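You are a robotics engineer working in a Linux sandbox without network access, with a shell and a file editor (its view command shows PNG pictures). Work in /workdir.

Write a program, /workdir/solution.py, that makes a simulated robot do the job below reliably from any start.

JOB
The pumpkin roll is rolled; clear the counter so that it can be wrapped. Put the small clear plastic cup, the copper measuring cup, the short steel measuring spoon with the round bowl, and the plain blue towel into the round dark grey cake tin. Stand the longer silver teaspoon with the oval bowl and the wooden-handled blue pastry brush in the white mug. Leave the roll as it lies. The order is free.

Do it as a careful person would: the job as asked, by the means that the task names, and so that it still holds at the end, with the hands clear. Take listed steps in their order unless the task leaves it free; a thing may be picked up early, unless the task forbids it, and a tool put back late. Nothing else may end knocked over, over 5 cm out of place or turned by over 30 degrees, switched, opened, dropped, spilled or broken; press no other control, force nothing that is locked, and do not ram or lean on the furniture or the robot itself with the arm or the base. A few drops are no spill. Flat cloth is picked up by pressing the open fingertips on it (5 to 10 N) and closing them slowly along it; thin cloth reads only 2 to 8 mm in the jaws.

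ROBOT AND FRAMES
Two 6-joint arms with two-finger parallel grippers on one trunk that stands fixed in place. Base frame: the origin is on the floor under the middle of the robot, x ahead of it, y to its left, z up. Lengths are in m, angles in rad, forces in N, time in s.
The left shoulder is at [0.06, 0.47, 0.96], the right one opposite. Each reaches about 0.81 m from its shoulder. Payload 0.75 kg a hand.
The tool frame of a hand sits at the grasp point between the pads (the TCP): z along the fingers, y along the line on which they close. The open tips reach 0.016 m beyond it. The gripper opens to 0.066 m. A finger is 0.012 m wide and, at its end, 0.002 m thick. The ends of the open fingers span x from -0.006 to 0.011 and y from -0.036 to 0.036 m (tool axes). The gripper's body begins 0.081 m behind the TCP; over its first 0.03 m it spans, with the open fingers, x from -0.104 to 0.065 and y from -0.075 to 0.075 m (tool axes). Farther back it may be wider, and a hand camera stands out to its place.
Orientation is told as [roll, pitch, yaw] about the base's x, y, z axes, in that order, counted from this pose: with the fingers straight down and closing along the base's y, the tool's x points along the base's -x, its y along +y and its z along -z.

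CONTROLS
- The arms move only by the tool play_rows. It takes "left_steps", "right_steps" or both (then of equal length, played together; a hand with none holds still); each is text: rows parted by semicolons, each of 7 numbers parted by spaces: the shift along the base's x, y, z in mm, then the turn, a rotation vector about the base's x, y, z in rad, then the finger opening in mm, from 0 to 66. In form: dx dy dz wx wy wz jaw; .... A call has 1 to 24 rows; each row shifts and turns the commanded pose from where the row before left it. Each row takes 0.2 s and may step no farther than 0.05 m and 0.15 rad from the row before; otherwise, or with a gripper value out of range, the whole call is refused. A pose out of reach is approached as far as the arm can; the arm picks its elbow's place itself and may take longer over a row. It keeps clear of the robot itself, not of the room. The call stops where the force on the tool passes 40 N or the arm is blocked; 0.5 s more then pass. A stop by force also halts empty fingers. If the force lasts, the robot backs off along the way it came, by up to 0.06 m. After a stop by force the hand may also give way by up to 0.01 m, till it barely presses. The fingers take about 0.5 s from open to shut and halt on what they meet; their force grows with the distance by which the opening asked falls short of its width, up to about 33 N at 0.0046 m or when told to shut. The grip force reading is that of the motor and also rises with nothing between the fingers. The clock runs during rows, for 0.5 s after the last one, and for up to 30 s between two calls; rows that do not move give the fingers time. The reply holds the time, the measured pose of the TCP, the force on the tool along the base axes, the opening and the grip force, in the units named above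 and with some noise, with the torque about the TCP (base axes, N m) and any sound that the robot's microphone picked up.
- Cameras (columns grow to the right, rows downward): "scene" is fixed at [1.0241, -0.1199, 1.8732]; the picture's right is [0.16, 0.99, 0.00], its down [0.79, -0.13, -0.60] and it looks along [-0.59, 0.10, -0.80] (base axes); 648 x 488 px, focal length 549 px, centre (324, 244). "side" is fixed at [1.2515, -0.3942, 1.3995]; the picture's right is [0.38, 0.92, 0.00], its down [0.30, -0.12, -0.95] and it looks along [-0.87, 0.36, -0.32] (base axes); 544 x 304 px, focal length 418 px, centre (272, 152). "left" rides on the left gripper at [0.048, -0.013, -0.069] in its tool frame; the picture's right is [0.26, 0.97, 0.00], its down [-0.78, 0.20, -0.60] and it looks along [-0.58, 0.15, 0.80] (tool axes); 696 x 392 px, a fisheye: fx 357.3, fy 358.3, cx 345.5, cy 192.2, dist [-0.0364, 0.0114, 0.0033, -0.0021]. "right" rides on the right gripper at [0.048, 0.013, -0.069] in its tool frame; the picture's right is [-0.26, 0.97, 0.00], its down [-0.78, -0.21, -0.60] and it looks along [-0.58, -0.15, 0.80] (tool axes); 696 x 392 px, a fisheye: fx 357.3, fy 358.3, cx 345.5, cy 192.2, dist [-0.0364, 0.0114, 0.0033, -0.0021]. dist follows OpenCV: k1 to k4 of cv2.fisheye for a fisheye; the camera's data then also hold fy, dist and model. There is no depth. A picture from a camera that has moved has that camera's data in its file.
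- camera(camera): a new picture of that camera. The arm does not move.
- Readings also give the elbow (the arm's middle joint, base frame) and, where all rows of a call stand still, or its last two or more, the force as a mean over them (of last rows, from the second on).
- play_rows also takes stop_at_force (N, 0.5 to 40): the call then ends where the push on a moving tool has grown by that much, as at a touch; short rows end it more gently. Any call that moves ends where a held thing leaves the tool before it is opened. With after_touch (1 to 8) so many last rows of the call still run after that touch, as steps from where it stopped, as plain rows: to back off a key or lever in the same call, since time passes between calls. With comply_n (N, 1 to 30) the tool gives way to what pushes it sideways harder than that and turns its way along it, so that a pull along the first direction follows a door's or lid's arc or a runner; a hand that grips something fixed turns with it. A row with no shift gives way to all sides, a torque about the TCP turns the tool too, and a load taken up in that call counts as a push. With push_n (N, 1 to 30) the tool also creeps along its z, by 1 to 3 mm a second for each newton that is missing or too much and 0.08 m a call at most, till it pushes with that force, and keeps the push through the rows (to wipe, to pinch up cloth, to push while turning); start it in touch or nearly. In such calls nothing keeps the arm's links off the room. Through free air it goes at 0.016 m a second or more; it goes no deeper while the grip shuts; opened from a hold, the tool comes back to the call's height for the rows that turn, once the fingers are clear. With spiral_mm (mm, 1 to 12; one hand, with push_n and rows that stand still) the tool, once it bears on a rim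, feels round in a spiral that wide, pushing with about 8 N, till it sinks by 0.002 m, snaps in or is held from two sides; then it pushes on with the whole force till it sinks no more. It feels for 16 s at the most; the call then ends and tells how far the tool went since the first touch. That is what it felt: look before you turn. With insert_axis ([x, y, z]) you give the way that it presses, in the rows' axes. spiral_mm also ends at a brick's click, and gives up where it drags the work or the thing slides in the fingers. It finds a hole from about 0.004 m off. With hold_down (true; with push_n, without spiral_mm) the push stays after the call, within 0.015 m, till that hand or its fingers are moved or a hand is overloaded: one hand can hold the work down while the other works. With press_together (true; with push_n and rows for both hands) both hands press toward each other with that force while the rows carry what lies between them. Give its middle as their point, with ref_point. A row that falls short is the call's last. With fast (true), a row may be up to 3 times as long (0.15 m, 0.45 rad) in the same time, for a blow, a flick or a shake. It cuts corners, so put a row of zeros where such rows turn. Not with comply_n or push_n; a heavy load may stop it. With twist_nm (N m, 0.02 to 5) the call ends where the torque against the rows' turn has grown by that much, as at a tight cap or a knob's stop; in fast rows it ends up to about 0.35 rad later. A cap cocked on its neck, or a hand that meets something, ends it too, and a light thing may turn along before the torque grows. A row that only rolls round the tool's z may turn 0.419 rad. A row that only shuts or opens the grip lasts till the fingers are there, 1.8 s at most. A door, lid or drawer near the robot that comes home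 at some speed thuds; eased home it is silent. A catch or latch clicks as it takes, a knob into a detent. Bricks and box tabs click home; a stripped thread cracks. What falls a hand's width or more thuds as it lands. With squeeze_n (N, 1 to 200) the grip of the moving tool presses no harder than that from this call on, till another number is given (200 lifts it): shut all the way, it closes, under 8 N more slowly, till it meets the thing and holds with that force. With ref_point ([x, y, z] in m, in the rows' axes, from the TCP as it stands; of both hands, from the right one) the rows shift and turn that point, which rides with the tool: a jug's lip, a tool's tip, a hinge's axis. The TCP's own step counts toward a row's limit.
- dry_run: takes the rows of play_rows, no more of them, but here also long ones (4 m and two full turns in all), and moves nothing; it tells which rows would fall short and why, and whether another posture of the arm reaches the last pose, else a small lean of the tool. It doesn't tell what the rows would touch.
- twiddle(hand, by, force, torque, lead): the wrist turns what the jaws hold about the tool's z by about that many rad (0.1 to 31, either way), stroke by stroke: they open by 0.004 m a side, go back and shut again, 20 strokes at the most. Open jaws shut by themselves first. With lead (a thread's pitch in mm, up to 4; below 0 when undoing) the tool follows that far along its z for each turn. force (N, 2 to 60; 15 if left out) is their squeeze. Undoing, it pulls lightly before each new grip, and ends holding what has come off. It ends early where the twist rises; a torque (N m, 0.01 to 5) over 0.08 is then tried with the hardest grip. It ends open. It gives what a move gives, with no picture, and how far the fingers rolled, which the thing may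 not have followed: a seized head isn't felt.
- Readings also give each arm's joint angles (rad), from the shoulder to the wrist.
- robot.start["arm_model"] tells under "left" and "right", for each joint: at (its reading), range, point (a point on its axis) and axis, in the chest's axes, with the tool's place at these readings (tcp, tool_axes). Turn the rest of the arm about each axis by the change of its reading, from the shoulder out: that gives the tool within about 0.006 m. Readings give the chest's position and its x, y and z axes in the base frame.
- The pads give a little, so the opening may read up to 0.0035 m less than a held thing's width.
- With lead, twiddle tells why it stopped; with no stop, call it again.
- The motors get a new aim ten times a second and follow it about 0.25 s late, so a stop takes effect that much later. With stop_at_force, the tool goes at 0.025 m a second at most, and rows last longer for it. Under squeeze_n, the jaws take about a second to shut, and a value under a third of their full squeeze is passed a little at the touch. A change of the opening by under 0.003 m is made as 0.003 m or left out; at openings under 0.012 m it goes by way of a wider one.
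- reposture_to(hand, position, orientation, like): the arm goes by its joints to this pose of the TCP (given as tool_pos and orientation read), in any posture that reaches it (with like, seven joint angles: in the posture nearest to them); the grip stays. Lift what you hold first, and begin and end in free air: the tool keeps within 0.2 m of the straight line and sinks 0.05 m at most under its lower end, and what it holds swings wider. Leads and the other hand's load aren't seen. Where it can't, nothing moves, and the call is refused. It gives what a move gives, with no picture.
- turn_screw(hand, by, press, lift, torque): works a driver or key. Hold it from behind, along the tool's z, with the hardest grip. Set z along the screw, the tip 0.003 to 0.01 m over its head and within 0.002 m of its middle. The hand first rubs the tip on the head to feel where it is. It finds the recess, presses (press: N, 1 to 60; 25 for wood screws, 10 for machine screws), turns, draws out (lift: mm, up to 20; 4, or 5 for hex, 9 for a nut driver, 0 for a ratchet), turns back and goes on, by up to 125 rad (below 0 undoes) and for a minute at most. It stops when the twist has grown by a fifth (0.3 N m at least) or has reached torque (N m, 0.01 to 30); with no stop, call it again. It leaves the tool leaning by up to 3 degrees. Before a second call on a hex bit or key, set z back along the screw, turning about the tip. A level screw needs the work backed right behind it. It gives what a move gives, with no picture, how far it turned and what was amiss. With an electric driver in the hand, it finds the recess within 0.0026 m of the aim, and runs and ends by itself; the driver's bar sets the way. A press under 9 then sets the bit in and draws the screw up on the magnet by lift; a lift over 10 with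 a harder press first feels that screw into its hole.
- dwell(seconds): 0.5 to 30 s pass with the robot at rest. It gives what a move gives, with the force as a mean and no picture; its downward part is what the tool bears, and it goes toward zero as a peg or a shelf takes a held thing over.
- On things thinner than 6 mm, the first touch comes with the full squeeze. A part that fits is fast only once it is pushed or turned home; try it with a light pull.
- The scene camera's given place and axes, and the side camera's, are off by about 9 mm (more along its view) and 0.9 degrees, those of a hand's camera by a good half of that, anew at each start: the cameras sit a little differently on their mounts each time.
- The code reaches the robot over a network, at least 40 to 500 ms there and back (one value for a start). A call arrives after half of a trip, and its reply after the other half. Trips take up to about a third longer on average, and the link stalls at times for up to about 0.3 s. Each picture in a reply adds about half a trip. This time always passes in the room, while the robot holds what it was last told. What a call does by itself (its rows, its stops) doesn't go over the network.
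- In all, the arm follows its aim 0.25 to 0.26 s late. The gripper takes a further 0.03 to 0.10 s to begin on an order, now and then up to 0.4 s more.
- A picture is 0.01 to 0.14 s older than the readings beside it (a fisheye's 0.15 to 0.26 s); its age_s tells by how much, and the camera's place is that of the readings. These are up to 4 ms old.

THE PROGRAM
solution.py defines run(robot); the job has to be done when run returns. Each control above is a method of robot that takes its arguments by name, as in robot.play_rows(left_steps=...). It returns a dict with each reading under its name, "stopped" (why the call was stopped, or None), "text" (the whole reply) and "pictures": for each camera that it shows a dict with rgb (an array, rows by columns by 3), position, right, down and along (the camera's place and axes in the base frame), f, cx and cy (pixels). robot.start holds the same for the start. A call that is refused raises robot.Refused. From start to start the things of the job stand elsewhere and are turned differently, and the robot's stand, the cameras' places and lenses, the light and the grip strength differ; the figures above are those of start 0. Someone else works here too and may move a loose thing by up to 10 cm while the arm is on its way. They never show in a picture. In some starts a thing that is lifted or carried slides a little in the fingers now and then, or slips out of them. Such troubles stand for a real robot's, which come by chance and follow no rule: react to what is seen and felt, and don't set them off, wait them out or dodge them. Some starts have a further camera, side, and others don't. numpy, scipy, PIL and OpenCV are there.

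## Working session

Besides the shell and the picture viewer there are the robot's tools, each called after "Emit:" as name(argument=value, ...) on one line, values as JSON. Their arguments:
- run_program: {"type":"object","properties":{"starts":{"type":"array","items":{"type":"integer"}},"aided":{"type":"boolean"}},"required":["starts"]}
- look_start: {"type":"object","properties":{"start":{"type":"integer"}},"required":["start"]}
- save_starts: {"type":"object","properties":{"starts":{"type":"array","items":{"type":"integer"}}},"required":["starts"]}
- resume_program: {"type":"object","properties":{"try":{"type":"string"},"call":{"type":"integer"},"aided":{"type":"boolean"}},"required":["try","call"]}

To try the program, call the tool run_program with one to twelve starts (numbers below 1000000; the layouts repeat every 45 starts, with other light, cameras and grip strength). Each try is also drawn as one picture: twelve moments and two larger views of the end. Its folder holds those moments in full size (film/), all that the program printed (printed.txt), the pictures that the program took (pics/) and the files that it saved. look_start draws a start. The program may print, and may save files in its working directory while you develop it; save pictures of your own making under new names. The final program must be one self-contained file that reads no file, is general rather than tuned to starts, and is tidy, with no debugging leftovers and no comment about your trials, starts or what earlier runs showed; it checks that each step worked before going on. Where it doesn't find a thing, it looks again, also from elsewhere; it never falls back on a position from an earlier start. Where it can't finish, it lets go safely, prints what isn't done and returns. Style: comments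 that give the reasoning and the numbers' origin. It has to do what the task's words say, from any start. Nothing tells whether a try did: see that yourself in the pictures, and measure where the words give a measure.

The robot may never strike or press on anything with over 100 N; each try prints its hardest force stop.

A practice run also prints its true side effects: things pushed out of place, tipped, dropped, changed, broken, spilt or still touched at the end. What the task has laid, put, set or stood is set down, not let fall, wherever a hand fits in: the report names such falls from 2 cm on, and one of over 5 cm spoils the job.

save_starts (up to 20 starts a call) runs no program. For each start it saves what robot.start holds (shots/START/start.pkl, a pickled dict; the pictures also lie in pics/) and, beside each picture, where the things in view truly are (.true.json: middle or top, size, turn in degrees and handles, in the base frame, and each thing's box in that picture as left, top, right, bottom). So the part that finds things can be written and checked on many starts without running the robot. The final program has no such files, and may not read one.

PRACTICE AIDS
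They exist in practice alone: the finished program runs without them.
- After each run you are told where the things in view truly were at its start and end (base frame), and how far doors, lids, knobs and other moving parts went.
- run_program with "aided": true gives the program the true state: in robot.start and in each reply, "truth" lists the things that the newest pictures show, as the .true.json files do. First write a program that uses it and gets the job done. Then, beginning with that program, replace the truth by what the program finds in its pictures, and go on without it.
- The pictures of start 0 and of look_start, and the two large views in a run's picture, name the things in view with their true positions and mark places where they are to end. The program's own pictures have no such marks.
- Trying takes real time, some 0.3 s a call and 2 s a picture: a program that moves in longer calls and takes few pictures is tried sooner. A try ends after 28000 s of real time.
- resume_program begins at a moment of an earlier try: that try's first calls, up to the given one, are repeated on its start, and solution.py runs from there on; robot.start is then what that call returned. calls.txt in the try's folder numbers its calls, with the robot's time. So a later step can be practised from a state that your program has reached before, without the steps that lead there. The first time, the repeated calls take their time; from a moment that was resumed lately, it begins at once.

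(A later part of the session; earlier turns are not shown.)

```bash
cd /workdir && cat src/f_things.py src/j_watch.py
```

```text
# ---------------------------------------------------------------- the things of the job

LEVEL, FLIPPED = np.eye(3), about(0, np.pi)


def circle(z, radius, x=0.0, across=None, count=24):
    """A level circle, or an ellipse if `across` gives its half width."""
    return heading(np.arange(count) * 2 * np.pi / count) * (radius, across or radius, 0) + (x, 0, z)


def section(x, width, low, high):
    y = width / 2
    return np.array([(x, -y, low), (x, -y, high), (x, y, high), (x, y, low)])


def spread_out(points, count):
    """Some of the points, each the farthest from those before it, so that the first few already
    outline the shape."""
    chosen, distance = [], np.linalg.norm(points - points.mean(0), axis=1) + 1
    for _ in range(count):
        chosen.append(points[distance.argmax()])
        distance = np.minimum(distance, np.linalg.norm(points - chosen[-1], axis=1))
    return np.array(chosen)


class Field:
    """A table of the distance from a cloud of balls of this radius."""

    REACH = 0.07

    def __init__(self, cloud, cell, radius=0.0):
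        self.cell, self.low = cell, cloud.min(0) - self.REACH - radius
        self.size = cloud.max(0) + self.REACH + radius - self.low
        empty = np.ones((self.size / cell).astype(int) + 2, bool)
        empty[tuple(np.round((cloud - self.low) / cell).astype(int).T)] = False
        self.table = np.float32(distance_transform_edt(empty) * cell - radius)

    def distance(self, points):
        points = points - self.low
        inside = (points > 0) & (points < self.size)
        inside = inside[..., 0] & inside[..., 1] & inside[..., 2]
        distance = np.full(inside.shape, self.REACH)
        distance[inside] = map_coordinates(self.table, points[inside].T / self.cell, order=1)
        return distance


class Kind:
    """The shape of a thing in its own axes, which start under the middle of its bowl or head,
    with x along its handle. Each part is (colour, outline, outline, ...), lofted between these.
    Each grip is (x, z, width, round): where the fingers take it, by a round body or a flat handle."""

    def __init__(self, name, *parts, rests=(LEVEL,), grips=(), squeeze=200):
        self.name, self.grips, self.squeeze = name, np.array(grips), squeeze
        self.rests = rests      # the ways it may lie
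        self.parts = [(colour, [np.vstack(pair) for pair in zip(outlines, outlines[1:])])
                      for colour, *outlines in parts]
        surface = []
        for _, *outlines in parts:
            for a, b in zip(outlines, outlines[1:]):
                for outline in np.linspace(a, b, int(np.abs(b - a).max() / 0.002) + 2):
                    after = np.roll(outline, 1, 0)
                    steps = int(np.linalg.norm(after - outline, axis=1).max() / 0.002) + 1
                    surface += list(np.linspace(outline, after, steps, endpoint=False))
        self.cloud, self.field = spread_out(np.vstack(surface), 250), Field(np.vstack(surface), 0.002)
        self.middle = self.parts[0][1][0].mean(0)
        self.radius = np.linalg.norm(self.cloud - self.middle, axis=1).max()
        self.span = self.cloud[:, 0].min(), self.cloud[:, 0].max()
        self.handled = self.span[1] > 1.2 * self.cloud[:, 1].max()
        self.colours = {colour: [hull for same, hulls in self.parts if same == colour for hull in hulls]
                        for colour, _ in self.parts if colour}


def cup_rests(slope):
    """Upside down, upright, or on its side, rolled at most until its tab meets the counter."""
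    return [FLIPPED, LEVEL, *about(1, slope - np.pi / 2) @ about(2, np.linspace(-2.03, 2.03, 7))]


# All sizes were measured in calibrated pictures.
TIN_FLOOR, TIN_RIM, TIN_INSIDE = TOP + 0.004, TOP + 0.075, 0.095
MUG_FLOOR, MUG_RIM, MUG_INSIDE = TOP + 0.007, TOP + 0.095, 0.035
TIN = Kind('cake tin', ('dark', circle(0, .098), circle(.075, .103)),
           (None, circle(.004, TIN_INSIDE), circle(.075, .098)))
MUG = Kind('mug', ('pale', circle(0, .038), circle(.095, .039)),
           ('white', circle(.094, .039), circle(.095, .039)),
           (None, circle(.007, MUG_INSIDE), circle(.095, MUG_INSIDE)),
           ('pale', *(section(0, .013, .023, .031) @ about(1, -turn) * (1.2, 1, 1) + (.039, 0, .053)
                      for turn in np.linspace(0, np.pi, 6))))
# The fingers close lightly on the cups: plastic gives, and a tapered wall shoots out of a hard grip.
CLEAR_CUP = Kind('clear cup', ('grey', circle(0, .017), circle(.033, .023)),
                 ('grey', section(.023, .014, .032, .033), section(.038, .014, .032, .033)),
                 rests=cup_rests(0.18), grips=[(0, .0165, .044, True)], squeeze=8)
COPPER_CUP = Kind('copper cup', ('copper', circle(0, .019), circle(.03, .028)),
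                  ('copper', section(.028, .016, .029, .03), section(.046, .016, .029, .03)),
                  rests=cup_rests(0.29), grips=[(0, .015, .054, True)], squeeze=5)
MEASURING_SPOON = Kind('measuring spoon', ('steel', circle(0, .012), circle(.014, .018)),
                       ('steel', section(.018, .009, .011, .013), section(.066, .011, .009, .012)),
                       rests=(LEVEL, FLIPPED),
                       grips=[(0, .012, .036, True)] * 3 + [(x, .011, .009, False) for x in (.033, .04, .05)])
TEASPOON = Kind('teaspoon', ('steel', circle(.002, .014, 0, .009), circle(.009, .023, 0, .0145)),
                ('steel', section(.023, .005, .009, .011), section(.05, .006, .009, .011),
                 section(.117, .01, .001, .003)),
                rests=(LEVEL, FLIPPED), grips=[(x, .008, .007, False) for x in (.04, .08, .09, .1)])
BRUSH = Kind('pastry brush',
             ('blue', section(-.027, .036, 0, .011), section(.027, .036, 0, .011)),
             ('wood', section(.027, .025, .001, .009), section(.08, .017, .001, .009),
              section(.179, .017, .001, .009)),
             grips=[(x, .005, .024 if x < .06 else .018, False) for x in (.045, .08, .095, .11, .13, .15)])
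# The space above the mug in which the brush's handle may be, whichever way it leans.
SWAY = Kind('sway', (None, circle(.095, .04), circle(.21, .09), circle(.215, .001)))
# The towel as it hangs from the fingers, in tool axes.
TOWEL = Kind('towel', ('blue', circle(.016, .06, 0, .01), circle(.11, .08, 0, .04)))


def standing(kind, foot, top, spin):
    """Position and axes of a utensil whose head stands at `foot` and whose handle runs through `top`."""
    x, y, z = np.moveaxis(top - foot, -1, 0)
    azimuth, lean = np.arctan2(y, x), np.arctan2(np.hypot(x, y), z)
    axes = about(2, azimuth) @ about(1, lean) @ about(2, spin - azimuth) @ about(1, -np.pi / 2)
    return foot - axes @ (kind.span[0], 0, 0.005), axes


class Thing:
    """A thing of known shape at a pose."""

    level = None        # the height of what it lies on

    def __init__(self, kind, position, axes):
        self.kind, self.position, self.axes = kind, position, axes

    @classmethod
    def lying(cls, kind, spot, yaw, rest=0, level=TOP):
        """With the middle of its first part over `spot`."""
        axes = about(2, yaw) @ kind.rests[rest]
        middle = axes @ kind.middle
        thing = cls(kind, np.r_[spot[:2] - middle[:2], level - (kind.cloud @ axes[2]).min()], axes)
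        thing.yaw, thing.rest, thing.level = yaw, rest, level
        return thing

    def shifted(self, shift):
        thing = copy.copy(self)
        thing.position = self.position + shift
        return thing

    def carried(self, tcp, axes):
        """For a thing given in tool axes: where it is with the tool at this pose."""
        return Thing(self.kind, tcp + axes @ self.position, axes @ self.axes)

    def seen_from(self, tcp, axes):
        return Thing(self.kind, (self.position - tcp) @ axes, axes.T @ self.axes)

    def world(self, points):
        return self.position + points @ self.axes.T

    def distance(self, points):
        return self.kind.field.distance((points - self.position) @ self.axes)

    @property
    def middle(self):
        return self.world(self.kind.middle)

    @property
    def foot(self):
        """The tip of a utensil's head."""
        return self.world(np.array([self.kind.span[0], 0, 0.005]))

    @property
    def cloud(self):
        return self.world(self.kind.cloud)

    @property
    def hulls(self):
        return [self.world(hull) for _, hulls in self.kind.parts for hull in hulls]



# ---------------------------------------------------------------- keeping track of the counter

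# Here the hands hide nothing of the counter from the scene camera.
PARKING = {'left': np.array([0.30, 0.42, 1.17]), 'right': np.array([0.30, -0.40, 1.17])}
# The stretch of counter that each hand's camera surveys: its ends in x and in y.
BEAT = {'left': ((0.36, 0.70), (-0.1, 0.3)), 'right': ((0.42, 0.72), (-0.4, 0.12))}
HOME = {CLEAR_CUP: TIN, COPPER_CUP: TIN, MEASURING_SPOON: TIN, TEASPOON: MUG, BRUSH: MUG}
SIMILAR = {CLEAR_CUP, MEASURING_SPOON, TEASPOON}        # in colour and in the size of their bowls


def sure(thing, least=0.38):
    """In two close views a thing scores 0.42 or more and a look-alike 0.37 at most."""
    return thing is not None and thing.score > least and thing.seen > 0.8


def spots_over(x, y, spacing=0.03):
    return np.stack(combinations(np.arange(*x, spacing), np.arange(*y, spacing), [TOP]), -1)


class Kitchen:
    """The two arms, what is known of the counter, and the ways to look at it."""

    def __init__(self, robot):
        self.robot = robot
        self.arms = [Arm(robot, side) for side in SHOULDER]
        self.things = {}            # by kind, as last seen; not what is in a hand
        self.stowed = set()         # the kinds that are in their homes
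        self.lost = set()           # those that are no longer where they were last seen
        self.towel = None           # points on it
        self.snags = []             # where the present load has come down on something
        self.nudge = np.zeros(6)    # of the scene camera
        # Until the counter has been surveyed, all of it counts as taken up to the mug's height.
        self.clutter = Field(box((0.3, 0.9), (-0.6, 0.8), (TOP, MUG_RIM), 0.02), 0.02)
        self.surveyed, self.ours, self.slab = [], [], None

    def others(self, *kinds):
        return [thing for kind, thing in self.things.items() if kind not in kinds]

    def room(self, arm=None, without=None, postures=()):
        """What is in the way. For a given arm that includes the other one, also in `postures`."""
        beside = [other.field(*postures) for other in self.arms if arm and other is not arm]
        return Room([self.clutter] + beside + self.others(without, *self.stowed),
                    [thing for thing in self.others() if thing.kind in self.stowed] + self.snags, self.sway())

    def sway(self):
        """The standing brush is a long lever on the mug, and may have swung round since it was seen."""
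        if MUG in self.things and BRUSH in self.stowed | self.lost:
            return [Thing(SWAY, self.things[MUG].position, LEVEL)]
        return []

    def move(self, arm, goal, urgent=False):
        arm.follow(route(arm, goal, self.room(arm), urgent))

    def park(self, but=None):
        """Take the free arms out of the way."""
        for arm in self.arms:
            if arm is not but and not arm.parked and not arm.held:
                self.move(arm, arm.solve(PARKING[arm.side], DOWN), urgent=True)
                arm.parked = True

    def screens(self, but=None, loads=True):
        """What hides the counter from the cameras."""
        hulls = [hull for arm in self.arms if arm is not but for hull in arm.hulls()]
        return hulls + [hull for arm in self.arms if arm.held and loads
                        for hull in arm.held.carried(*arm.pose(arm.q)).hulls]

    def scene(self, loads=True):
        view = View(self.robot.camera(camera='scene')['pictures']['scene'], None, self.screens(None, loads))
        view.nudge = self.nudge
        view.place()
        return view

    def picture(self, arm, loads=True):
        return arm.picture(self.screens(arm, loads))

    def look(self, spots, count=2, distance=0.19):
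        """New views of these spots, by a free hand if one can see them, and by the scene camera."""
        def reluctance(arm):
            return apart(spots.mean(0), SHOULDER[arm.side]) + 0.15 * arm.parked + 10 * bool(arm.held)

        views = []
        for arm in sorted(self.arms, key=reluctance):
            with suppress(NoWay):
                while len(views) < count:
                    self.park(but=arm)
                    self.move(arm, best_view(arm, spots, views, self.room(arm), distance))
                    views.append(self.picture(arm))
        return views + [self.scene()]

    def tour(self, rolls, earlier=()):
        """Views of all the counter; different wrist angles tell the errors of the joints apart."""
        views = []
        for arm in self.arms:
            self.park(but=arm)
            for roll in rolls:
                own = [view for view in [*earlier, *views] if view.arm is arm]
                with suppress(NoWay):
                    self.move(arm, best_view(arm, spots_over(*BEAT[arm.side]), own, self.room(arm), 0.24, roll))
                    views.append(self.picture(arm))
        self.park()
        return views

    def survey(self):
        """Calibrate the arms on a round of pictures, and find everything in these."""
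        views = []
        for _ in range(3):
            views += self.tour((0, 1.3, 2.5, 0.6, -1.3, -2.5, -0.6), views)
            scene = self.scene()
            if calibrate(self.arms, [scene] + views):
                break
        else:
            raise Trouble('the cameras could not be calibrated')
        self.nudge, views = scene.nudge, [scene] + views
        # The large and the colourful first: they then cannot be taken for one of the spoons.
        for kind in TIN, MUG, BRUSH, COPPER_CUP, TEASPOON, MEASURING_SPOON, CLEAR_CUP:
            found = self.unrivalled(kind, views, self.others())
            if found and found[0].score > 0.25:
                self.things[kind] = found[0]
            if not found or not sure(found[0]):
                self.lost.add(kind)
        self.towel = find_towel(views, self.others())
        self.ours = [thing.cloud for thing in self.others()] + [self.towel] * (self.towel is not None)
        self.surveyed, self.slab = views, find_slab(views)
        self.clutter = clutter(views, self.slab, self.ours)
        self.check([scene])

    def worktop(self, thing):
        """The map of where this thing could be laid: the bare counter and its own place."""
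        own = np.zeros(COUNTER.shape, np.uint8)
        fill_hull(own, COUNTER.index(thing.cloud)[:, ::-1])
        return self.slab & (bare_counter([self.scene()]) | (cv2.dilate(own, np.ones((5, 5))) > 0))

    def note(self, thing):
        """Take down a thing's new pose; what is in it has moved along."""
        kind, before = thing.kind, self.things.get(thing.kind, thing)
        for inside in self.stowed:
            if HOME.get(inside) is kind:
                self.things[inside] = self.things[inside].shifted(thing.middle - before.middle)
        self.things[kind] = thing
        if self.clutter.distance(thing.cloud).min() < 0:      # the survey took it for clutter
            self.ours.append(thing.cloud)
            self.clutter = clutter(self.surveyed, self.slab, self.ours)

    def check(self, views):
        """Bring the things on the counter up to date; tells whether none of them has gone."""
        in_place = True
        for kind in [kind for kind in self.things if kind not in self.stowed | self.lost]:
            thing, others = self.things[kind], self.others(kind, *[TIN] * self.in_tin(kind))
            again = refit(thing, views, others)
            if sure(again):
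                # A partial view must not spoil a pose that it bears out nearly as well.
                if fit([thing], np.zeros((1, 3)), views, others, 0.001).score < 0.8 * again.score:
                    self.note(again)
            elif again and again.seen > 0.2 and again.score < 0.11:
                in_place = False
                self.lost.add(kind)
                for guess in self.candidates(kind, views, others, thing.middle)[:1]:
                    if guess.score > 0.25:
                        self.note(guess)
        return in_place

    def in_tin(self, kind):
        return self.things[kind].level == TIN_FLOOR

    def search_tin(self, kind, views):
        """The thing in the tin, or None. The things in there look much alike, so nearness to
        where it was last known has to help."""
        tin, last = self.things[TIN], self.things.get(kind, self.things[TIN])
        found = search(kind, [against_tin(view, tin) for view in views], self.others(kind, TIN),
                       TIN_FLOOR, tin.middle, TIN_INSIDE, 4)
        return max((thing for thing in found if thing.score > 0.22 and thing.seen > 0.7
                    and apart(thing.cloud, tin.middle).max() < TIN_INSIDE + 0.015),
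                   key=lambda thing: thing.score - 3 * apart(thing.middle, last.middle), default=None)

    def unrivalled(self, kind, views, others, near=None):
        """The likeliest places of a thing on the counter, but for those that a similar thing
        fits better whose own place is not known."""
        found = search(kind, views, others, near=near)
        placed = {kind, *self.stowed, *(thing.kind for thing in others)}
        placed |= {arm.held.kind for arm in self.arms if arm.held}
        for similar in SIMILAR - placed if kind in SIMILAR else ():
            for rival in search(similar, views, others, near=near)[:1]:
                found = [thing for thing in found
                         if thing.score > rival.score or apart(thing.middle, rival.middle) > 0.02]
        return found

    def candidates(self, kind, views, others, near=None):
        """The same, with what the survey took for clutter marked down as a likely look-alike."""
        found = self.unrivalled(kind, views, others, near)
        for thing in found:
            thing.score -= 0.1 * (np.median(self.clutter.distance(thing.cloud)) < 0.005)
        return sorted((thing for thing in found if thing.score > 0.17), key=lambda thing: -thing.score)

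    def suspects(self, kind):
        """Where a thing may be: where it was, what the scene camera shows, what a new tour shows."""
        last = [self.things[kind]] if kind in self.things else []
        if kind not in self.lost:
            yield from last
        self.park()
        shown = self.candidates(kind, [self.scene()], self.others(kind))[:2]
        yield from sorted(last + shown, key=lambda thing: -getattr(thing, 'score', 0.25))
        yield from self.candidates(kind, self.tour((0, 1.3, -1.3)) + [self.scene()], self.others(kind))[:3]

    def locate(self, kind):
        """Find a thing by new, close views. A poor match counts only if nothing else turns up:
        a spoon that juts out over the counter's edge has no better one."""
        thing, poor = None, []
        for suspect in self.suspects(kind):
            views = self.look(suspect.cloud[:20])
            found = self.candidates(kind, views, self.others(kind, *self.lost), suspect.middle)[:1]
            if found and sure(found[0], 0.28):
                thing = found[0]
            elif kind in HOME and TIN in self.things and apart(suspect.middle, self.things[TIN].middle) < 0.16:
                thing = self.search_tin(kind, views)
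            if thing:
                break
            poor += [match for match in found if sure(match, 0.21)]
        thing = thing or max(poor, key=lambda match: match.score, default=None)
        self.lost.discard(kind)
        if thing is None:
            gone = {kind} | {inside for inside in self.stowed if HOME.get(inside, TIN) is kind}
            self.things = {other.kind: other for other in self.others(*gone)}
            self.stowed -= gone
            raise NoWay('the %s was not found' % kind.name)
        self.note(thing)
        self.check(views)

    def catch_up(self):
        """Find whatever has been moved, for it may be in the way."""
        for kind in sorted(self.lost, key=lambda kind: -kind.radius):
            try:
                self.locate(kind)
            except Trouble as trouble:
                print(trouble)

    def home(self, kind):
        home = HOME.get(kind, TIN)
        if home not in self.things:
            self.locate(home)
        return self.things[home]

    def locate_towel(self):
        """Points on the towel, from a hand's view: the scene camera alone is up to 15 mm off."""
        for attempt in range(3):
            if attempt or self.towel is None:
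                self.park()
                views = [self.scene()] + (self.tour((0, 1.3, -1.3)) if attempt == 2 else [])
                self.towel = find_towel(views, self.others(TIN))
            if self.towel is not None:
                guess, views = self.towel.mean(0), self.look(spread_out(self.towel, 30), 1, 0.24)
                on_tin = apart(guess, self.home(TOWEL).middle) < TIN_INSIDE + 0.03      # after a miss
                self.towel = find_towel(views, self.others(TIN, *self.stowed - {BRUSH}), TIN_RIM if on_tin else TOP)
                if self.towel is not None and apart(self.towel.mean(0), guess) < (0.08 if on_tin else 0.03):
                    return self.check(views)
        raise NoWay('the towel was not found')
```

```bash
cd /workdir && cat src/h_route.py src/i_plan.py
```

```text
# ---------------------------------------------------------------- keeping clear

class Room:
    """What the hand has to keep clear of: the counter, `firm` shapes, and `loose` ones that a
    thing in the hand may nudge aside. It enters `shunned` ones only where it has to."""

    FAR = 0.035

    def __init__(self, firm=(), loose=(), shunned=()):
        self.firm, self.loose, self.shunned = list(firm), list(loose), list(shunned)

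    def distance(self, points, radius=0.0):
        """Of balls from the nearest shape, up to FAR; the counter is not counted."""
        distance = np.full(points.shape[:-1], self.FAR)
        for shape in self.firm + self.loose:
            distance = np.minimum(distance, shape.distance(points) - radius)
        return distance

    def least(self, points):
        """The least distance for each entry of the first axis."""
        return self.distance(points).min(tuple(range(1, points.ndim - 1)))

    def gap(self, points, radius=0.0):
        """The least distance of each set of balls from the things and the counter."""
        return np.minimum(self.distance(points, radius), points[..., 2] - radius - TOP).min(-1)

    def body_gap(self, arm, q):
        """The same for the forearm (35 mm thick about its axis) and the hand but its fingers."""
        elbow, wrist, tcp, axes = arm.chain(q)
        forearm = np.linspace(elbow, wrist, 8, axis=-2)
        return np.minimum(self.gap(forearm, 0.035), self.gap(carried(arm.palm, tcp, axes)))

    def whole_gap(self, arm, q):
        return np.minimum(self.body_gap(arm, q), self.gap(carried(arm.tip(), *arm.pose(q))))


def carried(points, tcp, axes):
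    """Points given in tool axes, for each of the tool's poses."""
    return tcp[..., None, :] + points @ inverse(axes)


def route(arm, goal, room, urgent=False):
    """Joint waypoints to `goal` that keep 30 mm clear, or as much as the two ends allow. If they
    can, they also pass higher than the mug, for it may be moved while the arm is on its way.
    An `urgent` move takes the best way even if it is tight."""
    def faults(vias):
        """By how much this way comes too near, and a cost for keeping less than is wished."""
        path = densify(np.vstack([arm.q, vias, goal]), 0.03)
        tcp, axes = arm.pose(path)
        gone = np.r_[0, np.cumsum(np.linalg.norm(np.diff(tcp, axis=0), axis=1))]

        def lack(values, slope, enough):
            needed = np.minimum(values[0] + slope * gone, values[-1] + slope * (gone[-1] - gone))
            return np.maximum(np.minimum(needed - 0.004, enough) - values, 0).max()

        gap, height = room.whole_gap(arm, path), carried(arm.tip(), tcp, axes)[..., 2].min(1)
        cost = lack(gap, 0.2, 0.03) + 0.2 * lack(height, 0.5, MUG_RIM + 0.01)
        if room.shunned:
            cost += lack(Room(room.shunned).whole_gap(arm, path), 0.2, 0.02)
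        return lack(gap, 0.06, 0.014), cost

    low, high = np.minimum(LOW, arm.q), np.maximum(HIGH, arm.q)
    best, least = None, (np.inf, np.inf)
    # First up and over: a turn of the shoulder lifts the hand about 0.6 m a rad.
    for lifts in sorted(zip(*combinations(*[(0, .07, .14, .22, .32, .45)] * 2)), key=sum):
        first, last = np.array([arm.q, goal]) - np.outer(lifts, np.eye(6)[1])
        vias = np.clip([first, (first + last) / 2, last], low, high)
        too_near, cost = faults(vias)
        if (found := (too_near, cost + 0.005 * sum(lifts))) < least:
            best, least = vias, found
        if cost == 0:
            break
    # Then, if need be, random detours.
    for count in range(400):
        if least[0] == 0:
            break
        change = RANDOM.normal(0, (0.05, 0.12, 0.25)[count % 3], (3, 6)) * (RANDOM.random((3, 1)) < 0.6)
        vias = np.clip(best + change, low, high)
        if (found := faults(vias)) < least:
            best, least = vias, found
    if least[0] > 0.001 and not urgent:
        raise NoWay('no free way for the %s arm' % arm.side)
    return np.vstack([best, goal])


def visibility(view, clear, points):
    pixels = np.round(view.project(points)).astype(int)
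    return clear[np.clip(pixels[..., 1], 0, len(clear) - 1),
                 np.clip(pixels[..., 0], 0, clear.shape[1] - 1)]


def best_view(arm, spots, earlier, room, distance, roll=None):
    """Joint angles from which the hand's camera adds the most to the `earlier` views of `spots`.
    `roll` asks for a wrist angle."""
    random, count = np.random.default_rng(len(earlier)), 5000
    lens = arm.lens
    lens.opening = arm.opening
    lens.place()
    lens_tcp, lens_axes = arm.pose(lens.q)
    # The picture is free of the fingers from its top edge down to about row 120.
    eye, ray = lens.mount[0], lens.mount[1] @ lens.rays(np.array([lens.centre[0], 95]))
    target = spots[random.integers(len(spots), size=count)]
    outward = np.arctan2(*(target - SHOULDER[arm.side]).T[1::-1])
    axes = tool_axes(outward + random.uniform(-1.6, 1.6, count), random.uniform(-.3, 1.1, count),
                     random.uniform(-np.pi, np.pi, count))
    tcp = target - apply(axes, eye + ray * distance * random.uniform(1, 1.5, (count, 1)))
    q = arm.solve(tcp, axes)
    usable = (slack(q) > 0.05) & (q[:, 2] > CRANK + 0.55) & ((axes @ ray)[:, 2] < -0.55)
    if roll is not None:
        usable &= np.abs(q[:, 5] - roll) < 0.6
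    tcp, axes, q = (a[usable][:400] for a in (tcp, axes, q))
    sight = spots - (tcp + axes @ eye)[:, None]
    length, sight = np.linalg.norm(sight, axis=-1), unit(sight)
    worth = (visibility(lens, lens.unblocked(), lens_tcp + (spots - tcp[:, None]) @ axes @ lens_axes.T)
             * np.maximum(-sight[..., 2], 0) * np.minimum(1, distance / length))
    for view in earlier:
        # A second look is worth little from the same side and more from another.
        before = unit(spots - view.position)
        near = np.linalg.norm(spots - view.position, axis=-1) < 1.7 * distance
        apart = 1 - np.exp(-((sight - before) ** 2).sum(-1) / 0.2)
        worth *= np.where(near & (visibility(view, view.unblocked(), spots) > 0),
                          0.25 + 0.45 * apart, 1)
    worth /= 1 + 0.05 * np.abs(q - arm.q).max(1, keepdims=True)
    order = np.argsort(-worth.mean(1))
    order = order[Room(room.firm + room.shunned, room.loose).whole_gap(arm, q[order]) > 0.03]
    order = order[:3000 // len(spots)]
    # Nothing may stand in the line of sight.
    lines = spots[:, None] + sight[order][:, :, None] * np.arange(0.025, distance, 0.01)[:, None]
    worth = (worth[order] * ramp(room.distance(lines).min(-1), 0.003, 0.012)).mean(1)
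    if not worth.any():
        raise NoWay('no place to look from')
    return q[order[worth.argmax()]]


# ---------------------------------------------------------------- planning


AWKWARD, FORBIDDEN = 10, 50     # costs; an easy grip or drop costs 1 to 3
WITHDRAW = 0.06         # so far back the fingers are free of a handle that crosses them at a slant


class Options:
    """Arrays that describe many ways to grip or set down a thing: the tool's pose (tcp, axes),
    the way from there `back` to where the hand hovers, the fingers' `opening` and a `cost`."""

    def __init__(self, **arrays):
        self.__dict__.update(arrays)

    def __len__(self):
        return len(self.cost)

    def __getitem__(self, index):
        return Options(**{name: array[index] for name, array in vars(self).items()})

    def __add__(self, other):
        return Options(**{name: np.concatenate([array, vars(other)[name]]) for name, array in vars(self).items()})

    def alone(self):
        """One option, as an array of one."""
        return Options(**{name: np.array([value]) for name, value in vars(self).items()})

    def best(self, count, limit=FORBIDDEN):
        order = np.argsort(self.cost)[:count]
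        return self[order[self.cost[order] < limit]]


def crowding(gap, least, scale):
    """The cost of a gap: forbidden under `least`, and fading over `scale` from there."""
    return 3 * np.exp(np.minimum((least - gap) / scale, 5)) + FORBIDDEN * (gap < least)


def stretching(q):
    """The cost of a posture. As the elbow straightens, its friction reads as an ever greater
    force on the tool, which reaches the robot's 40 N stop at a bend of about 0.35 rad."""
    return crowding(slack(q), 0.01, 0.06) + 2 * (0.4 / np.maximum(q[..., 2] - CRANK, 0.2)) ** 4


def appraise(arm, options, room, load=None, count=40):
    """The most promising options, with the cost of coming near the arm's limits or anything else."""
    shares = np.array([0, 0.15, 0.35, 0.65, 1])[:, None, None]
    options = options[options.cost < FORBIDDEN]
    options.q = arm.solve(options.tcp + shares * options.back, options.axes).swapaxes(0, 1)
    options.cost = options.cost + stretching(options.q).max(1)
    options = options.best(60 * count)

    def touching(options, stations, few):
        """The hand arrives within about 3 mm; the clouds' spacing hides 2 mm more of a load."""
        pose = arm.pose(options.q[:, stations])
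        fingers = finger_points(options.opening)[:, None, ::7 if few else 1]
        cost = crowding(room.least(carried(fingers, *pose)), 0.003, 0.004)
        if load is not None:
            points = carried(load[:40 if few else None], *pose)
            cost += crowding(Room(room.firm).least(points), 0.004, 0.003)
            cost += 8 * np.exp(-Room(room.loose).least(points) / 0.004)
        return cost

    # A first sifting by a few points saves most of the work.
    options = options[np.argsort(options.cost + touching(options, [0], True))[:8 * count]]
    options.cost += crowding(room.body_gap(arm, options.q[:, 0]), 0.004, 0.008)
    rough = options.cost + touching(options, [0, 2, 3], True)
    for chosen in np.split(np.argsort(rough), range(count, len(rough), count)):
        batch = options[chosen]
        batch.cost += touching(batch, range(5), False)
        batch.cost += crowding(room.body_gap(arm, batch.q[:, 2:]).min(1), 0.004, 0.002)
        if (batch.cost < FORBIDDEN).any() or (rough[chosen] > FORBIDDEN).any():
            break
    return batch.best(count, np.inf)


def grips(thing, choices):
    """Ways to grip a lying thing, one for each row of six choices between -1 and 1."""
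    place, side, slanted, pitch, turn, skew = np.clip(choices, -1, 0.999).T
    x, z, width, is_round = thing.kind.grips[np.int_((place + 1) / 2 * len(thing.kind.grips))].T
    point = thing.world(np.stack([x, 0 * x, z], -1))
    # The fingers close across a handle, and at 0.2 rad out of level both tips still meet it. Round
    # a round body they may turn freely about its axis, and on a cup that lies on its side they may
    # close askew, up to across its corners.
    tipped = 0.4 * (skew - np.clip(skew, -0.5, 0.5)) * (1 - is_round)
    pitch, turn, skew = 1.08 * pitch, turn * is_round, skew * is_round
    on_side, upside_down = abs(thing.axes[2, 2]) < 0.7, is_round * (thing.axes[2, 2] < -0.7)
    azimuth = thing.yaw + np.pi * (side > 0) + (0.8 * skew if on_side else np.pi / 2 * turn)
    roll = 0.55 * turn if on_side else 0.3 * skew * upside_down + tipped
    axes = about(2, azimuth) @ about(0, roll) @ about(1, pitch) @ DOWN
    width += 0.01 * np.abs(skew) * on_side
    opening = np.minimum(width + 0.02, OPEN)
    # The thing lies 13 mm behind the fingertips if the counter allows. Beside a round body these
    # stay 3 mm above it, but beside a flat handle they are aimed into it, so that they surely touch.
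    tcp = point - axes @ (0.0025, 0, 0.003)
    lowest = carried(finger_points(np.where(upside_down, width, opening), [.016]), tcp, axes)[..., 2].min(1)
    raised = np.maximum(thing.level + np.where(is_round, 0.003, -0.001) - lowest, 0)
    # A cup that is upside down narrows upward and squirts out of the pads, unless one at least
    # bears on its very rim: the tips' lowest corners go down on the counter abreast of its middle.
    # If it does squirt, let that be toward the robot: they go a millimetre farther.
    tips = carried(finger_points(0, [.016]), tcp, axes)
    weight = np.exp((tips[..., 2].min(1, keepdims=True) - tips[..., 2]) / 0.001)[..., None]
    corner = (tips * weight).sum(1) / weight.sum(1) - 0.0015 * axes[..., 2]
    tcp += np.where(upside_down[:, None], np.c_[(point - corner)[:, :2], thing.level - 0.003 - lowest],
                    raised[:, None] * UP)
    back = 0.06 * unit(unit(UP - axes[:, 2:, 1] * axes[..., 1]) - (slanted[:, None] > 0) * axes[..., 2])
    cost = 0.8 * pitch ** 2 + 0.2 * (slanted > 0) + 3 * np.linalg.norm(point - thing.cloud.mean(0), axis=1)
    cost += 3 * roll ** 2 + 1.5 * skew ** 2 + (raised / 0.003) ** 2 if on_side else 30 * roll ** 2
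    return Options(tcp=tcp, axes=axes, back=back, opening=opening, cost=cost + 10 * np.abs(tipped),
                   point=point, width=width, choices=choices)


def good_grips(arm, thing, room):
    """The ways in which this arm can take the thing, the cheapest first: random ones, and more
    of them near the best of these."""
    def appraised(choices, count):
        options = appraise(arm, grips(thing, choices), room, count=count)
        # The open fingers must not come down on the thing itself.
        fingers = carried(finger_points(options.opening)[:, None], *arm.pose(options.q[:, :3]))
        options.cost += crowding(Room([thing]).least(fingers), 0.003, 0.002)
        return options.best(count, np.inf)

    options = appraised(RANDOM.uniform(-1, 1, (4000 if thing.kind.grips[:, 3].any() else 1200, 6)), 300)
    if len(options) and options.cost[0] > 3:
        options += appraised(RANDOM.choice(options.choices[:10], 1000) + RANDOM.normal(0, 0.07, (1000, 6)), 40)
    return options.best(len(options))


def suited(options, thing, home):
    """A utensil goes into the mug head down: head up it is top-heavy, and its head can catch on the
    fingers. These stay above the rim, so 0.1 m of it have to lie below them."""
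    along = (options.point - thing.position) @ thing.axes[:, 0]
    return options[(along - thing.kind.span[0] > 0.1) | (home.kind is TIN)]


def into_tin(choices, arm, held, grip, tin):
    """Ways to set a held thing down on the floor of the tin, one for each row of choices."""
    count = len(choices)
    # The rim is in the way of a slanted hand, so the hand rights itself partly and the thing tips.
    righted = np.arccos(np.clip(-grip.axes[2, 2], -1, 1)) * np.abs(choices[:, :1])
    axes = (about(2, np.pi * choices[:, 1])
            @ rot(righted * unit(np.cross(UP, grip.axes[:, 2]) + (1e-9, 0, 0))) @ grip.axes)
    cloud = np.vstack([held.cloud[:80], finger_points(grip.opening, [.016])]) @ inverse(axes)
    offset = 0.07 * choices[:, 2:5] * (1, 1, 0)
    tcp = tin.middle + offset
    tcp[:, 2] = TIN_FLOOR + 0.002 - cloud[..., 2].min(1)
    level = held.cloud[:80] @ grip.axes[2]
    sinking = cloud[:, :80, 2].mean(1) - cloud[..., 2].min(1) - (level.mean() - level.min())
    # Things go to the wall, and rather to the far one, which suits a slanted hand. That leaves
    # room for the next ones.
    cost = ((sinking / 0.008) ** 2 + righted[:, 0] ** 2 + 3 - 30 * np.linalg.norm(offset, axis=1)
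            - 10 * offset @ unit(tin.middle - SHOULDER[arm.side]))
    cost[np.linalg.norm((offset[:, None] + cloud)[..., :2], axis=-1).max(1) > TIN_INSIDE - 0.005] = np.inf
    return Options(tcp=tcp, axes=axes, back=np.tile(UP * (TIN_RIM - TIN_FLOOR + 0.025), (count, 1)),
                   opening=np.full(count, min(grip.width + 0.012, OPEN)), cost=cost)


def into_mug(choices, arm, held, grip, mug):
    """Ways to stand a held utensil on the floor of the mug, one for each row of choices."""
    count, axis = len(choices), mug.middle * (1, 1, 0)
    foot, way = 0.022 * choices[:, :3] * (1, 1, 0), heading(np.pi * choices[:, 2])
    lean = 0.016 + 0.014 * choices[:, 3]
    position, turned = standing(held.kind, foot + (MUG_FLOOR + 0.005) * UP,
                                foot + lean[:, None] * way + MUG_RIM * UP, np.pi * choices[:, 4])
    axes = turned @ held.axes.T
    cloud = carried(held.kind.cloud[:60], position, turned)
    inside = cloud[..., 2] < MUG_RIM
    wall = MUG_INSIDE - (np.linalg.norm(cloud[..., :2], axis=-1) * inside).max(1)
    # Leaning by about 8 degrees, it tips that way until it meets the rim, and its foot stays put.
    fall = np.sqrt(np.maximum(MUG_INSIDE ** 2 - np.cross(foot, way)[:, 2] ** 2, 0)) - (foot * way).sum(1)
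    cost = ((lean - 0.012) / 0.008) ** 2 + (fall / 0.04) ** 2 + 2 * np.maximum(axes[:, 2, 2] + 0.4, 0)
    if held.kind is TEASPOON:       # it comes first, and leaves one half of the mug to the brush
        side = unit(2 * foot + fall[:, None] * way)
        cost += (np.where(inside, 0.008 - apply(cloud, side), 0).max(1) / 0.005) ** 2
    cost[(wall < 0.004) | (axes[:, 2, 2] > 0.05)] = np.inf
    tcp, back = axis + position - axes @ held.position, np.tile((MUG_RIM - MUG_FLOOR + 0.015) * UP, (count, 1))
    withdrawn = np.array([tcp, tcp + back]) - WITHDRAW * axes[..., 2]
    cost += crowding(slack(arm.solve(withdrawn, axes)).min(0), 0, 0.02)
    return Options(tcp=tcp, axes=axes, back=back, opening=np.full(count, grip.width + 0.024), cost=cost)


def drops(arm, held, grip, home, room, spreads=(0.15, 0.05), like=None):
    """The cheapest way in which this arm can put a held thing into its home, or None. Random ones
    are tried, or those near `like`, and then others ever nearer to the best of them."""
    choices = RANDOM.uniform(-1, 1, (3000 if home.kind is TIN else 20000, 5))
    if like is not None:
        choices = np.vstack([like.choices, like.choices + RANDOM.normal(0, 0.1, (600, 5)), choices])
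    for spread in *spreads, 0:
        options = (into_tin if home.kind is TIN else into_mug)(choices, arm, held, grip, home)
        options.choices = choices
        options = appraise(arm, options, room, held.cloud)
        if not len(options):
            return None
        best = options.choices[:5]
        choices = np.vstack([best, RANDOM.choice(best, 600) + RANDOM.normal(0, spread, (600, 5))])
    return options[0] if options.cost[0] < FORBIDDEN else None


def within_reach(arms, home):
    """The arms whose fingertips get to this home, the nearest first."""
    distance = {arm: np.linalg.norm(home.middle - SHOULDER[arm.side]) for arm in arms}
    return [arm for arm in sorted(arms, key=distance.get) if distance[arm] < 0.83]


def direct_plan(arms, thing, home, room, tries=8):
    """The cheapest way to take the thing straight to its home: (cost, arm, grip, drop)."""
    best = np.inf, None, None, None
    for arm in within_reach(arms, home):
        options = suited(good_grips(arm, thing, room), thing, home)
        for _ in range(tries):
            if not len(options) or options.cost[0] + 2 > best[0]:
                break
            grip = options[0]
            drop = drops(arm, thing.seen_from(grip.tcp, grip.axes), grip, home, room, [0.12])
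            if drop is not None and grip.cost + drop.cost < best[0]:
                best = grip.cost + drop.cost, arm, grip, drop
            # The next one to be tried has to differ in place or direction.
            options = options[(np.linalg.norm(options.point - grip.point, axis=1) > 0.025)
                              | (np.linalg.norm(options.axes - grip.axes, axis=(1, 2)) > 0.4)]
    return best


def pinches(towel, count=3000):
    """Ways to pinch up the towel: at its middle, closing along its long side. It then hangs
    as a fold that is only as wide as its short side, and so fits into the tin."""
    middle = towel.mean(0)
    x, y, _ = np.linalg.svd(towel - middle, full_matrices=False)[2][0]
    dx, dy, turn, pitch = RANDOM.normal(0, 1, (4, count)) * RANDOM.uniform(0, 2, count)
    azimuth = np.arctan2(-x, y) + np.pi * RANDOM.integers(2, size=count) + 0.3 * turn
    tcp = middle + np.c_[0.012 * dx, 0.012 * dy, np.full(count, 0.026)]
    return Options(tcp=tcp, axes=tool_axes(azimuth, 0.15 * pitch), back=np.tile(0.1 * UP, (count, 1)),
                   opening=np.full(count, OPEN), cost=dx ** 2 + dy ** 2 + turn ** 2 + pitch ** 2)


def towel_drops(tin, count=4000):
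    """Ways to lower the hanging towel into the middle of the tin, as far as the fingers can go."""
    offset = RANDOM.uniform(-1, 1, (count, 3)) * (0.015, 0.015, 0.025) + 0.025 * UP
    tilt, azimuth, roll = RANDOM.uniform((0, -1.5, -np.pi), (0.8, 1.5, np.pi), (count, 3)).T
    # At the hover its hem is 15 mm above the rim.
    tcp = tin.middle * (1, 1, 0) + (TOP + 0.05) * UP + offset
    back = (TIN_RIM + 0.125 - tcp[:, 2:]) * UP
    cost = ((offset / (0.01, 0.01, 0.02)) ** 2).sum(1) + 3 * tilt ** 2
    return Options(tcp=tcp, axes=tool_axes(azimuth, tilt, roll), back=back,
                   opening=np.full(count, 0.035), cost=cost)


def onto_counter(options, thing, target):
    """These grips, moved along with the thing to the target."""
    turn = target.axes @ thing.axes.T
    moved = options[:]
    moved.tcp = target.position + (options.tcp - thing.position) @ turn.T + 0.002 * UP
    moved.axes, moved.back = turn @ options.axes, options.back @ turn.T
    moved.index = np.arange(len(options))
    return moved


def free_places(thing, bare, room, count=30000):
    """Random poses in which the thing would lie on bare counter and 15 mm clear of everything,
    with a cost for lying near the counter's edge or near other things."""
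    inside = distance_transform_edt(np.pad(bare, 1))[1:-1, 1:-1] * COUNTER.cell
    cells = np.argwhere(inside > 0.015)
    spot = COUNTER.at(RANDOM.choice(cells, count) + RANDOM.uniform(-0.5, 0.5, (count, 2)))
    yaw, model = RANDOM.uniform(-np.pi, np.pi, count), Thing.lying(thing.kind, np.zeros(3), 0, thing.rest)
    position = spot * (1, 1, 0) + about(2, yaw) @ model.position
    axes = about(2, yaw) @ model.axes
    cloud = carried(thing.kind.cloud[:20], position, axes)
    margin = map_coordinates(inside, np.moveaxis(COUNTER.index(cloud), -1, 0), order=1).min(1)
    places = Options(spot=spot, yaw=yaw, position=position, axes=axes, cost=crowding(margin, 0.008, 0.012))
    places = places[margin > 0.008]
    places.cost += crowding(room.least(cloud[margin > 0.008]), 0.015, 0.006)
    return places.best(count)


def strain(arm, options, thing, places):
    """For each of the places, the cost of the easiest of these grips there, by reach alone."""
    turn = (places.axes @ thing.axes.T)[:, None]
    tcp = places.position[:, None] + apply(turn, options.tcp - thing.position)
    cost = options.cost + stretching(arm.solve(tcp, turn @ options.axes))
    return cost.min(1, initial=FORBIDDEN)


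def relay_plan(arms, taker, thing, home, room, bare, tries=6):
    """A way to lay the thing down where the `taker` can go on with it:
    (cost of both moves, arm, grip, place)."""
    givers = {arm: good_grips(arm, thing, room).best(150) for arm in arms}
    places = free_places(thing, bare, room)
    places = places[RANDOM.permutation(len(places))[:4000]]
    places.total = places.cost + np.min([strain(arm, options[::4], thing, places)
                                         for arm, options in givers.items()], 0)
    places = places[places.total < FORBIDDEN]
    takes = suited(grips(thing, RANDOM.uniform(-1, 1, (300, 6))), thing, home)
    places.total += strain(taker, takes[:100], thing, places)
    places = places[np.argsort(places.total)]
    places = places[places.total < FORBIDDEN]
    best = np.inf, None, None, None
    while len(places) and tries > 0:
        place = places[0]
        target = Thing.lying(thing.kind, place.spot, place.yaw, thing.rest)
        ways = [(way.cost[0], arm, options[way.index[0]]) for arm, options in givers.items()
                for way in [appraise(arm, onto_counter(options, thing, target), room, count=8).best(1)]
                if len(way)]
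        cost, arm, grip = min(ways, key=lambda way: way[0], default=best[:1] + (None, None))
        cost += place.cost + direct_plan([taker], target, home, room, 3)[0] if ways else np.inf
        if cost < best[0]:
            best = cost, arm, grip, target
        tries -= 1 if np.isfinite(cost) else 0.15
        # The next one to be tried has to differ in place or direction.
        places = places[apart(places.spot, place.spot) / 0.04 + np.abs(wrap(places.yaw - place.yaw)) / 0.5 > 1]
    return best
```

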